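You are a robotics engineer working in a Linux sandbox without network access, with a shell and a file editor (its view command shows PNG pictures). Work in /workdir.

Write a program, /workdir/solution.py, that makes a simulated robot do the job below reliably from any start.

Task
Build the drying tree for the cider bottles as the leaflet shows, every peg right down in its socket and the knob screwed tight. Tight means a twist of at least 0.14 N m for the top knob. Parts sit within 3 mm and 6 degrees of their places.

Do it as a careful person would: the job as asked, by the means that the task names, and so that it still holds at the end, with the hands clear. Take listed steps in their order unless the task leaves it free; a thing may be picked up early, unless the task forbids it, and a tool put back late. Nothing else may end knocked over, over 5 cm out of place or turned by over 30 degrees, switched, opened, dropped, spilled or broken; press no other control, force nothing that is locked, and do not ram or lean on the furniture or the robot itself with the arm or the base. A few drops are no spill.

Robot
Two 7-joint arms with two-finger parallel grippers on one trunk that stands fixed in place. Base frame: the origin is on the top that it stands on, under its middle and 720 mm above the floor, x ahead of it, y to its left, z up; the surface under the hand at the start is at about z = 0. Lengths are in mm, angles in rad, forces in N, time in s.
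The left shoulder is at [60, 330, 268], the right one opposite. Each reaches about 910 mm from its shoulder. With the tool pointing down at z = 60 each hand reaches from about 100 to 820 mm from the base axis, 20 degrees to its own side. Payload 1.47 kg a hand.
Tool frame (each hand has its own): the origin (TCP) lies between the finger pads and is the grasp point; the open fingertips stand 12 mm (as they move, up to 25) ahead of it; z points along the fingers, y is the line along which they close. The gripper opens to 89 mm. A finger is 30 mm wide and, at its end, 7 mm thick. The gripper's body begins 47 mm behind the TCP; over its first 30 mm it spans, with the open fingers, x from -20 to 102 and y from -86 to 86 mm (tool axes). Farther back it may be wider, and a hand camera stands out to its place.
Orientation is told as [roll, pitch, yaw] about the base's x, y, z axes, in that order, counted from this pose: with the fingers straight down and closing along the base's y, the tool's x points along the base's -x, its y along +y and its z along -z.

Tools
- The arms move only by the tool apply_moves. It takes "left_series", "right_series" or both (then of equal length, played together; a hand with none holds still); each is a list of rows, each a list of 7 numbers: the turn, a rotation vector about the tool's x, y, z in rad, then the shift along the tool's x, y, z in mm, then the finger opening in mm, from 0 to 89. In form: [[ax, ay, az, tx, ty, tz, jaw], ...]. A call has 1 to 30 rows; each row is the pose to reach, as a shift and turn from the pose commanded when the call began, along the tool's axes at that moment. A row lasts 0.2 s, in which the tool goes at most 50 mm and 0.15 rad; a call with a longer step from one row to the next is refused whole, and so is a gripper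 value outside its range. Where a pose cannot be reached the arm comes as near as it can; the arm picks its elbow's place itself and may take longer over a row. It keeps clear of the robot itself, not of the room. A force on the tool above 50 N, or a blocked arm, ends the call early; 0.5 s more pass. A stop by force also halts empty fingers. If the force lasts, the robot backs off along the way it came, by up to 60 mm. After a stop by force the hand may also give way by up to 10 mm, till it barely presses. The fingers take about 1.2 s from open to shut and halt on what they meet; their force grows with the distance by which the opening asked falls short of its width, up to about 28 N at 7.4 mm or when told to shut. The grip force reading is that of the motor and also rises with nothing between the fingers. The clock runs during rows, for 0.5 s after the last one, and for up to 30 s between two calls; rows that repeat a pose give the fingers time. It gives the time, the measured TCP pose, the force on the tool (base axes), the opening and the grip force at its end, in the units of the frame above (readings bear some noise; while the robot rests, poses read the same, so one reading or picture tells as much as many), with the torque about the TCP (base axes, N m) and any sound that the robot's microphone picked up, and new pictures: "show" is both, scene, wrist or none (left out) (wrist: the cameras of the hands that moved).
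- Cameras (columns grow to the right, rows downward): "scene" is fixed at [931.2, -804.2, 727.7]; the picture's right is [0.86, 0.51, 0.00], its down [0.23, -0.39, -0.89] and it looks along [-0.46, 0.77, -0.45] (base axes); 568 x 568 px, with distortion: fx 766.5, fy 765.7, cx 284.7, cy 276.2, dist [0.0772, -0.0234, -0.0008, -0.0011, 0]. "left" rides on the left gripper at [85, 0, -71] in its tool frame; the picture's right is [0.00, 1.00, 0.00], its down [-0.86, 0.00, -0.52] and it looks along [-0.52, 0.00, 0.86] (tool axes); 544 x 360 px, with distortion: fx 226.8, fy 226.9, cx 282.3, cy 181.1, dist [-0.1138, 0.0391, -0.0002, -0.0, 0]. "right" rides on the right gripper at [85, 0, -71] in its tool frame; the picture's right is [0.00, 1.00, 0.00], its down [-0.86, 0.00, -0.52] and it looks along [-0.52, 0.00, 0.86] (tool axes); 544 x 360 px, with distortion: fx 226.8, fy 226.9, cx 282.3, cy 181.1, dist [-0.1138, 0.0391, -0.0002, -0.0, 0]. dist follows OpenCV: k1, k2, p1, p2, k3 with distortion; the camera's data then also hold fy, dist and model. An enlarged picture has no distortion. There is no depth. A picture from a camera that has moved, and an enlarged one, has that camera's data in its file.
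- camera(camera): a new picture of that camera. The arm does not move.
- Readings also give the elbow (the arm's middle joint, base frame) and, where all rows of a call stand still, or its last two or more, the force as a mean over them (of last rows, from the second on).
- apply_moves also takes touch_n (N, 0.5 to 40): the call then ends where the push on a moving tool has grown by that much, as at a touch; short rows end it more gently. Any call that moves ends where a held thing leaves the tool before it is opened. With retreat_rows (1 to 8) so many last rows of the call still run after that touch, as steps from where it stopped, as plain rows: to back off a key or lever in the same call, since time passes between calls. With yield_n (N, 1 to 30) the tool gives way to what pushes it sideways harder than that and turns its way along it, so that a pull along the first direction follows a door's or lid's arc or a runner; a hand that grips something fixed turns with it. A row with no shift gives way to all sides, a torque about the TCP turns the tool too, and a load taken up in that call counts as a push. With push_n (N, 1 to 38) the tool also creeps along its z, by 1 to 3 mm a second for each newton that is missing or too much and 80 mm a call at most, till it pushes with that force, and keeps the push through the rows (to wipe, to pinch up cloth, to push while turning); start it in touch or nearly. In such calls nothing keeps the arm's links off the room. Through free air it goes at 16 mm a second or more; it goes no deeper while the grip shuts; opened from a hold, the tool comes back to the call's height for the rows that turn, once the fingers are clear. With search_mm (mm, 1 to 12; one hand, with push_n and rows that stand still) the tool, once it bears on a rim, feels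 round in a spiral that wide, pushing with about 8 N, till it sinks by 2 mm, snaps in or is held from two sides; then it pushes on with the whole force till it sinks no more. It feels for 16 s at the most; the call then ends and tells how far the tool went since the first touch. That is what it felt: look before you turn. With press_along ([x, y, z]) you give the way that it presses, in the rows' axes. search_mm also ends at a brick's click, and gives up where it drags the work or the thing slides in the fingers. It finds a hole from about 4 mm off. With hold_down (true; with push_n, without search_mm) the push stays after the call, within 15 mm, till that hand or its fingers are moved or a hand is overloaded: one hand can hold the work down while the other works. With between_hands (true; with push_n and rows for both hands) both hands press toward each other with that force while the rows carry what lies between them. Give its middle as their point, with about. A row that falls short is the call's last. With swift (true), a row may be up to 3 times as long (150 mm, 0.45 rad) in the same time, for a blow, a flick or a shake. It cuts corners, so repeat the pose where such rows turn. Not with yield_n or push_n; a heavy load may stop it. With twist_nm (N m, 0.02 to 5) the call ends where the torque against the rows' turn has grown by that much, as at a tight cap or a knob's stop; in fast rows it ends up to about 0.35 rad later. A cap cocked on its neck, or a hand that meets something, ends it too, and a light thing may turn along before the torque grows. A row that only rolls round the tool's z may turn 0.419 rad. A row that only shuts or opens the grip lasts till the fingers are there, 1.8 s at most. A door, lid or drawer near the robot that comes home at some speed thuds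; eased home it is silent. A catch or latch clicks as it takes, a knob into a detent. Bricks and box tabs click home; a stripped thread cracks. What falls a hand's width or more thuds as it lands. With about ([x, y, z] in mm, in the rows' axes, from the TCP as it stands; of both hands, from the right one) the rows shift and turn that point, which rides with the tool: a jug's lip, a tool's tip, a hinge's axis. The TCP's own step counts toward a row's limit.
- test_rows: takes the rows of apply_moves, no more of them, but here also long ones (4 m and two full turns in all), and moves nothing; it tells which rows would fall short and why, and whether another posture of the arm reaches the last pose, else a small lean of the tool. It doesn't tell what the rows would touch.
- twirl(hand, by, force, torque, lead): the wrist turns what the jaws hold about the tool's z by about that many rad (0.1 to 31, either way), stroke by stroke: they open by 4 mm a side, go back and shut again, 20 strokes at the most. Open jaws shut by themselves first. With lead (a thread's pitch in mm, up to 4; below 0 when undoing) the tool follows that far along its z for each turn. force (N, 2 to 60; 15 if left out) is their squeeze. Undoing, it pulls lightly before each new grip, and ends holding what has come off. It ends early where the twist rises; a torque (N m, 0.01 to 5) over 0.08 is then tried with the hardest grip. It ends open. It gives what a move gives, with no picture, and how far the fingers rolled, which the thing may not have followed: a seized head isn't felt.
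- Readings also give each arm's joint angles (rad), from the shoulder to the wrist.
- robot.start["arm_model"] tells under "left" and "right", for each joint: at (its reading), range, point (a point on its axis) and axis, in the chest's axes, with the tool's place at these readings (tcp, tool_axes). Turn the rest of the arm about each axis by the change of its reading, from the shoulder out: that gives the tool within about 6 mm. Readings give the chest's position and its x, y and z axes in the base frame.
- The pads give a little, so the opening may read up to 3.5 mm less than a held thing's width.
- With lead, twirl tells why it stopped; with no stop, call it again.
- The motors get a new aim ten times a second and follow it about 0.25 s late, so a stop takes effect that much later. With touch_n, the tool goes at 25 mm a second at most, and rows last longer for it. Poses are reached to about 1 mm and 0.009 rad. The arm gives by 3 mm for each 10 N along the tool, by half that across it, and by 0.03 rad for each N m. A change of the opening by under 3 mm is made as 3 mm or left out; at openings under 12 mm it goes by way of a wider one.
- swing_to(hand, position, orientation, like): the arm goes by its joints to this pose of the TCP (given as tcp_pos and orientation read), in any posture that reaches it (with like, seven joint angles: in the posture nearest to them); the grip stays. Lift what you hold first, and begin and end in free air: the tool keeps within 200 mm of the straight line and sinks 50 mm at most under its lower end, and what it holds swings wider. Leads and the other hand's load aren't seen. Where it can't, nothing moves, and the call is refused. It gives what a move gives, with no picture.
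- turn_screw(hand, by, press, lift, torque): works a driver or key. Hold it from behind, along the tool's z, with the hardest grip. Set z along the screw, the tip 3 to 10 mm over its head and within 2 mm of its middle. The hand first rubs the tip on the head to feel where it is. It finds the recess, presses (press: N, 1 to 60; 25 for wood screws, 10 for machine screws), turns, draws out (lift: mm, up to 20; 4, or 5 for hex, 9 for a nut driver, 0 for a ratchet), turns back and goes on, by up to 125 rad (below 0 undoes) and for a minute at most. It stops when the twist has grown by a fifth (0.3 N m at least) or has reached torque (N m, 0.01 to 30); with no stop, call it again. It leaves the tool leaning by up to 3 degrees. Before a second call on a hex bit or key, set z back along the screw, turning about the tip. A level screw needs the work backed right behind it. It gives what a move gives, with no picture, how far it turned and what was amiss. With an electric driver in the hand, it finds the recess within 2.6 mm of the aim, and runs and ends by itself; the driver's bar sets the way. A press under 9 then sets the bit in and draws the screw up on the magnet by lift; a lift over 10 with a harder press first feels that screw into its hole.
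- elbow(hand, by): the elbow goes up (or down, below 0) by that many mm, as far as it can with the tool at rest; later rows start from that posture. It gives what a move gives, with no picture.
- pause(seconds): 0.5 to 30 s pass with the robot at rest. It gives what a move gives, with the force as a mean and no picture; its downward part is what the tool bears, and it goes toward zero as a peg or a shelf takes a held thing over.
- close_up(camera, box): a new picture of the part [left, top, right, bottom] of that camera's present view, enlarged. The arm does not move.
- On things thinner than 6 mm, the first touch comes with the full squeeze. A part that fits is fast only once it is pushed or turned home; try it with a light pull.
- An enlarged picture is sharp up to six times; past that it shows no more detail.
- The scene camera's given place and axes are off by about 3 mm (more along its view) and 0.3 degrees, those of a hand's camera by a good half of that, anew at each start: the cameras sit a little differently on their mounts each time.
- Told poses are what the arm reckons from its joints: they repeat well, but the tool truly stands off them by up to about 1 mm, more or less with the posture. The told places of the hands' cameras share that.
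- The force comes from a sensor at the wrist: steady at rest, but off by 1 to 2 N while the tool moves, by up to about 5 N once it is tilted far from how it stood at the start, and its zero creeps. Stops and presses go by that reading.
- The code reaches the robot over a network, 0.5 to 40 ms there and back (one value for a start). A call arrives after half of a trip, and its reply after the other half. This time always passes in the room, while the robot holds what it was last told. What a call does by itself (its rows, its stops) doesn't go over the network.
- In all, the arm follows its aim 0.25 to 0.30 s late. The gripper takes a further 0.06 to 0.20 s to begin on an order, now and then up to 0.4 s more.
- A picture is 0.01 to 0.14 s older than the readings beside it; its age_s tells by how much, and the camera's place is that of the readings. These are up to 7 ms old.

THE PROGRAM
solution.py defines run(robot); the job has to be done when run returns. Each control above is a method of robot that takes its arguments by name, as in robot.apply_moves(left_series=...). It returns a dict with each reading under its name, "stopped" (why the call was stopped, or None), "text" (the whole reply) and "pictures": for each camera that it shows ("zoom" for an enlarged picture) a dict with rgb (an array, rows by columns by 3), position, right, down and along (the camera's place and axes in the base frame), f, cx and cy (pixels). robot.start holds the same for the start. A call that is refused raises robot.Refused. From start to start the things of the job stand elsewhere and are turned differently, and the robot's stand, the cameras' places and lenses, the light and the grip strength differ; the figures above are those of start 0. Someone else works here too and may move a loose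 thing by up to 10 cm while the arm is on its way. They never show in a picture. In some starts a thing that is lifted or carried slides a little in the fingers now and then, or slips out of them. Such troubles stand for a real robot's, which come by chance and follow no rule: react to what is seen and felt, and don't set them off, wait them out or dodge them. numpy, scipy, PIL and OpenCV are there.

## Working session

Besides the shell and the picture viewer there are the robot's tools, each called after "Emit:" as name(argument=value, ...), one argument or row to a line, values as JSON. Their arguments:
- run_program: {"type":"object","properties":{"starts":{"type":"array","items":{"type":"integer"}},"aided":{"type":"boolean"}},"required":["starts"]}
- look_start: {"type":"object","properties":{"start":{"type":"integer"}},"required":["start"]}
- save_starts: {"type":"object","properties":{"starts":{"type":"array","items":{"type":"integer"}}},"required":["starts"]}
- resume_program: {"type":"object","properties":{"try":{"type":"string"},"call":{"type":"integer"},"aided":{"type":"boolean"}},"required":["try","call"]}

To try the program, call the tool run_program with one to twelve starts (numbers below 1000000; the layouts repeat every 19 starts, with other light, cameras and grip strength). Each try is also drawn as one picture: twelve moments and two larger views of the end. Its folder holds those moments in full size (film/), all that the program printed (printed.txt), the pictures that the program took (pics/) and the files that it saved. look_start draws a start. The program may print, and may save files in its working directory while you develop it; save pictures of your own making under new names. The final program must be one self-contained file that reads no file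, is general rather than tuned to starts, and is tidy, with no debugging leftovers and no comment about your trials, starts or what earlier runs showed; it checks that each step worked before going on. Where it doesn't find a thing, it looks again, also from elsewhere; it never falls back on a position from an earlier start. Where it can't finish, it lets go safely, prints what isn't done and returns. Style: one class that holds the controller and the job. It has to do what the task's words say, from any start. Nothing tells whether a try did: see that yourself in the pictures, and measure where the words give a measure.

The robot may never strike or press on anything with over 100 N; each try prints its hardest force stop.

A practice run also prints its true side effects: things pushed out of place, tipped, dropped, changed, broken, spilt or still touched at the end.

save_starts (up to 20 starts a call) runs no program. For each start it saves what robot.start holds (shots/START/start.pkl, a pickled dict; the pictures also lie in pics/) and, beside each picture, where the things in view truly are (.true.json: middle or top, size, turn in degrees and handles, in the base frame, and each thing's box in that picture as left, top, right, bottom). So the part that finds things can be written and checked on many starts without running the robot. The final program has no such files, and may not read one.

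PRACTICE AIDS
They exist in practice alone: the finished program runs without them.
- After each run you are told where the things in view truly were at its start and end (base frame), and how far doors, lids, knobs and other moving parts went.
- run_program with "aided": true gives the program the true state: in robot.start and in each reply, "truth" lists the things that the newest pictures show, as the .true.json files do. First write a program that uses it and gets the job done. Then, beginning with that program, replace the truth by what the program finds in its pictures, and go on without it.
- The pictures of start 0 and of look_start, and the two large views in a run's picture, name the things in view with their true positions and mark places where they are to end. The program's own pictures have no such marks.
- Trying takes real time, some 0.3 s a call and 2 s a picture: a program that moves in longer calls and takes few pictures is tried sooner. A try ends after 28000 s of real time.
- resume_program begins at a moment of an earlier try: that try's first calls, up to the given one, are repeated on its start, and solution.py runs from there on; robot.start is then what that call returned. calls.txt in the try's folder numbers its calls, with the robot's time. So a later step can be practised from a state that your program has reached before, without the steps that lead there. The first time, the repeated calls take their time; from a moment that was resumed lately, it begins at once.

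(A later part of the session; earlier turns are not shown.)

```bash
cd /workdir; f=runs/022_start19/log.txt; n=$(grep -n "blocked" $f | head -1 | cut -d: -f1); sed -n "$((n-8)),$((n+32))p" $f | cut -c1-210; grep -n "leant" runs/022*/log.txt | cut -c1-250
```

```text
  300 637.3 apply l {'touch_n': 6} [267.2, 509.0, 109.9] [-0.002, 0.007, -2.672] F [0.0, -0.6, 0.4] w 35.6 0.0 
  301 638.9 apply l  [267.1, 509.1, 109.9] [-0.004, 0.007, -2.672] F [-0.4, 0.0, 0.1] w 12.0 27.1 
  302 640.2 apply l  [266.8, 508.9, 145.4] [-0.002, 0.009, -2.672] F [0.4, -0.4, -0.1] w 12.0 27.3 
  303 641.8 apply l  [266.6, 508.8, 250.7] [-0.002, 0.007, -2.672] F [0.2, -0.5, -0.2] w 12.0 26.8 
303 t=641.8 bring left peg 0 green
304 REFUSED swing_to it found no way there; nothing moved
  305 643.2 swing l  [354.5, 435.9, 365.9] [-0.569, 0.098, 2.531] F [-0.4, -0.6, -0.5] w 12.0 27.0 
  306 644.9 swing l  [352.7, 289.1, 510.7] [-1.119, -0.358, 1.733] F [-0.7, 0.2, -0.4] w 12.0 26.6 ['the left upper arm leant on something, up to 8 N']
  307 646.3 swing l  [279.6, 190.0, 610.8] [-1.342, 0.07, 1.297] F [-0.8, 0.4, 0.4] w 12.0 26.9 ['the left upper arm leant on something, up to 58 N', 'hardest press of base, trunk or arm so far: 57 N', 'stops s
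307 FAIL in bring: the left arm was stopped (stopped (left hand): the arm was blocked (upper arm on something outside); the commanded pose is now the measured one)
307 FAIL in put_peg: the left arm was stopped (stopped (left hand): the arm was blocked (upper arm on something outside); the commanded pose is now the measured one)
307 t=646.3 back_out
307 t=646.3 find
307 t=646.3 put_peg green
307 t=646.3 bring left peg 0 green
  308 648.5 swing l  [254.9, 100.3, 321.2] [-0.337, -0.52, 1.88] F [0.0, -0.1, -0.3] w 12.0 27.1 ['the left upper arm leant on something, up to 48 N', 'hardest press of base, trunk or arm so far: 57 N', 'stops 
  travel left cost 1.4 posture off 0.05
  309 649.4 apply l  [255.9, 101.4, 321.1] [-0.339, -0.522, 1.88] F [0.0, -0.1, -0.5] w 12.0 26.9 ['hardest press of base, trunk or arm so far: 57 N', 'stops so far: 1']
  310 load peg 0 True shares [0.76 0.79] slid [-0.83  0.16  1.2 ] [ 0.19  1.34 -0.02] err [-0.45  1.41 -1.  ] yaw  tilt 34.0/35
  310 measure green True share 0.90 [291.59 219.04 165.08] yaw -106.5 moved [-0.26 -0.52  0.15] err [-0.58 -1.95 -0.42] yaw -0.5 tilt 0.2/0
  311 650.8 apply l  [259.8, 111.5, 301.8] [-0.344, -0.544, 1.904] F [-0.5, -0.4, -0.3] w 12.0 26.9 ['hardest press of base, trunk or arm so far: 57 N', 'stops so far: 1']
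311 t=650.8 push_down left 16
  312 656.5 apply l {'touch_n': 16} [268.0, 132.9, 270.8] [-0.349, -0.532, 1.911] F [-1.0, -1.4, 0.7] w 12.0 26.7 ['hardest press of base, trunk or arm so far: 57 N', 'stops so far: 1', 'stopped in row 26 (left
  short -2.7
312 t=656.5 release left peg 0 green
  313 657.9 apply l  [268.1, 133.1, 270.6] [-0.349, -0.532, 1.911] F [-0.3, -0.2, -0.7] w 35.6 0.0 ['hardest press of base, trunk or arm so far: 57 N', 'stops so far: 1']
  314 659.2 apply l  [253.5, 84.8, 338.8] [-0.349, -0.532, 1.911] F [-0.2, -0.2, -0.5] w 35.6 0.1 ['hardest press of base, trunk or arm so far: 57 N', 'stops so far: 1']
314 t=659.2 press_home peg 0 green
  315 660.4 apply l  [253.8, 85.1, 339.6] [-0.349, -0.532, 1.911] F [-0.3, -0.2, -0.5] w 35.6 0.0 ['hardest press of base, trunk or arm so far: 57 N', 'stops so far: 1']
  316 661.5 swing l  [255.4, 97.9, 325.0] [-0.344, -0.522, 1.899] F [-0.7, -0.7, -0.2] w 35.6 0.1 ['hardest press of base, trunk or arm so far: 57 N', 'stops so far: 1']
  travel left cost 0.4 posture off 0.08
  317 measure green True share 0.92 [291.73 219.11 165.09] yaw -104.4 moved [0.15 0.06 0.  ] err [-0.48 -1.89 -0.41] yaw -0.4 tilt 0.2/0
  318 663.2 apply l  [269.1, 135.3, 267.5] [-0.337, -0.515, 1.935] F [-0.2, -0.6, -0.4] w 35.6 0.0 ['hardest press of base, trunk or arm so far: 57 N', 'stops so far: 1']
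318 t=663.2 push_down left 28
  319 668.7 apply l {'touch_n': 28} [277.1, 148.4, 245.6] [-0.34, -0.488, 1.931] F [-0.5, -2.6, 3.0] w 35.6 0.0 ['hardest press of base, trunk or arm so far: 57 N', 'stops so far: 1', 'stopped in row 25 (left h
  short -1.5
  320 669.6 apply l  [272.9, 133.0, 268.5] [-0.34, -0.49, 1.93] F [-0.1, -0.2, -0.1] w 35.6 0.1 ['hardest press of base, trunk or arm so far: 57 N', 'stops so far: 1']
  321 671.0 apply l  [254.7, 97.8, 325.1] [-0.339, -0.52, 1.894] F [-0.2, -0.2, -0.8] w 35.6 0.0 ['hardest press of base, trunk or arm so far: 57 N', 'stops so far: 1']
321 t=671.0 put_peg green
321 t=671.0 fetch left peg 7 0.0
  322 673.8 apply l  [254.6, 97.7, 325.1] [-0.339, -0.52, 1.894] F [-0.1, 0.0, -0.7] w 35.6 0.1 ['hardest press of base, trunk or arm so far: 57 N', 'stops so far: 1']
runs/022_start19/log.txt:442:  306 644.9 swing l  [352.7, 289.1, 510.7] [-1.119, -0.358, 1.733] F [-0.7, 0.2, -0.4] w 12.0 26.6 ['the left upper arm leant on something, up to 8 N']
runs/022_start19/log.txt:443:  307 646.3 swing l  [279.6, 190.0, 610.8] [-1.342, 0.07, 1.297] F [-0.8, 0.4, 0.4] w 12.0 26.9 ['the left upper arm leant on something, up to 58 N', 'hardest press of base, trunk or arm so far: 57 N', 'stops so far: 1', 
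runs/022_start19/log.txt:450:  308 648.5 swing l  [254.9, 100.3, 321.2] [-0.337, -0.52, 1.88] F [0.0, -0.1, -0.3] w 12.0 27.1 ['the left upper arm leant on something, up to 48 N', 'hardest press of base, trunk or arm so far: 57 N', 'stops so far: 1']
runs/022_start19/log.txt:499:  339 697.9 apply l {'touch_n': 16} [207.8, 192.4, 272.1] [-0.543, -0.281, 1.422] F [-1.3, -1.0, 1.5] w 12.0 26.6 ['the left upper arm leant on something, up to 13 N', 'hardest press of base, trunk or arm so far: 57 N', '
runs/022_start19/log.txt:502:  340 699.3 apply l  [207.3, 193.0, 270.8] [-0.536, -0.288, 1.421] F [0.0, 0.1, -0.1] w 35.6 0.0 ['the left upper arm leant on something, up to 12 N', 'hardest press of base, trunk or arm so far: 57 N', 'stops so far: 1']
runs/022_start19/log.txt:503:  341 700.6 apply l  [161.2, 178.4, 341.4] [-0.536, -0.288, 1.421] F [0.0, -0.5, -0.2] w 35.6 0.0 ['the left upper arm leant on something, up to 10 N', 'hardest press of base, trunk or arm so far: 57 N', 'stops so far: 1'
runs/022_start19/log.txt:507:  343 705.1 swing l  [138.1, 236.1, 424.1] [-0.611, 0.169, 1.792] F [0.2, 0.7, 0.5] w 35.6 0.0 ['the left upper arm leant on something, up to 64 N', 'hardest press of base, trunk or arm so far: 61 N', 'stops so far: 2', '
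runs/022_start19/log.txt:514:  344 708.1 apply l  [136.6, 233.9, 422.7] [-0.614, 0.157, 1.789] F [-0.1, 0.1, 0.3] w 35.6 0.0 ['the left upper arm leant on something, up to 56 N', 'hardest press of base, trunk or arm so far: 61 N', 'stops so far: 2']
runs/022_start19/log.txt:515:  345 709.1 swing l  [136.3, 233.6, 423.3] [-0.606, 0.163, 1.794] F [0.2, -0.1, 0.4] w 35.6 0.1 ['the left upper arm leant on something, up to 55 N', 'hardest press of base, trunk or arm so far: 61 N', 'stops so far: 3', 
runs/022_start19/log.txt:522:  346 711.6 apply l  [136.4, 233.3, 423.0] [-0.606, 0.161, 1.794] F [0.1, -0.3, 0.4] w 35.6 0.1 ['the left upper arm leant on something, up to 19 N', 'hardest press of base, trunk or arm so far: 61 N', 'stops so far: 3']
runs/022_start19/log.txt:523:  347 713.7 swing l  [226.9, 176.6, 442.7] [-0.604, -0.007, 2.325] F [-0.2, -0.6, -0.2] w 35.6 0.0 ['the left upper arm leant on something, up to 18 N', 'hardest press of base, trunk or arm so far: 61 N', 'stops so far: 3
```

View /workdir/runs/022_start19/film.png

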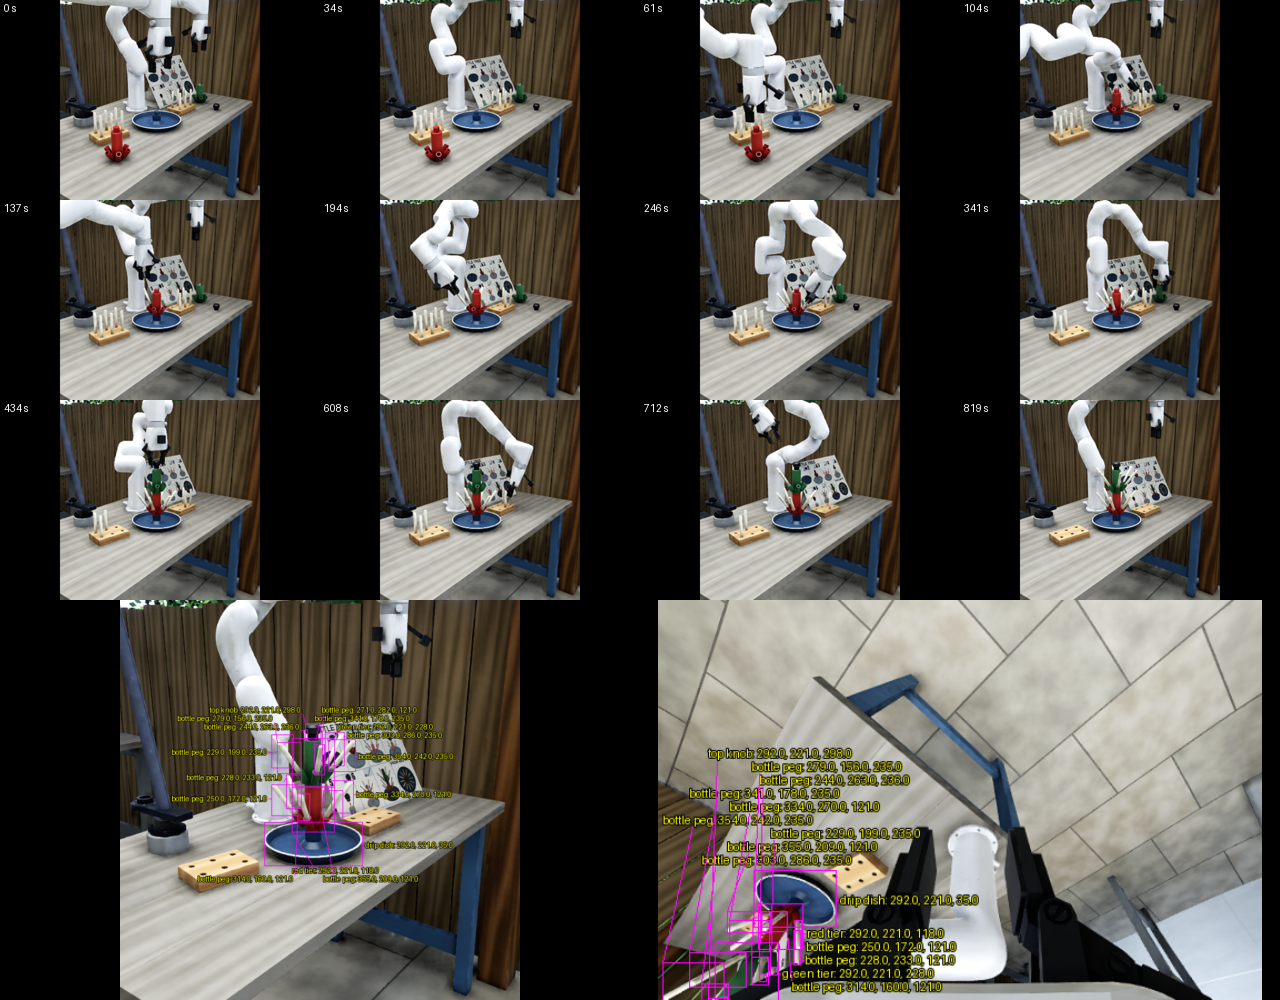

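```bash
cd /workdir; ls; ls src dev; wc -l src/*
```

```text
__pycache__
dev
old
pics
runs
shots
solution.py
src
start0
tmp
dev:
base.py
build.sh
col.py
collect.py
dbg.py
dbg0.py
e1.py
e2.py
fit4.py
fit_geo.py
fit_geo2.py
fit_geo3.py
full.py
grid.py
jlib.py
lib.py
mont.py
ov.py
p1.py
p1_init.py
p2.py
p3.py
pole.py
reach.py
reach2.py
t_cal.py
t_coarse.py
t_cost.py
t_fit.py
t_member.py
t_plan.py
t_self.py
t_sock.py
t_sock2.py
top.py
vis0.py
x1.py
x2.py
x3.py
x4.py

src:
a_head.py
b_shapes.py
c_class.py
c_kin.py
d_move.py
e_see.py
f_job.py
z_run.py
  144 src/a_head.py
  264 src/b_shapes.py
   91 src/c_class.py
  131 src/c_kin.py
  122 src/d_move.py
  190 src/e_see.py
  310 src/f_job.py
    4 src/z_run.py
 1256 total
```

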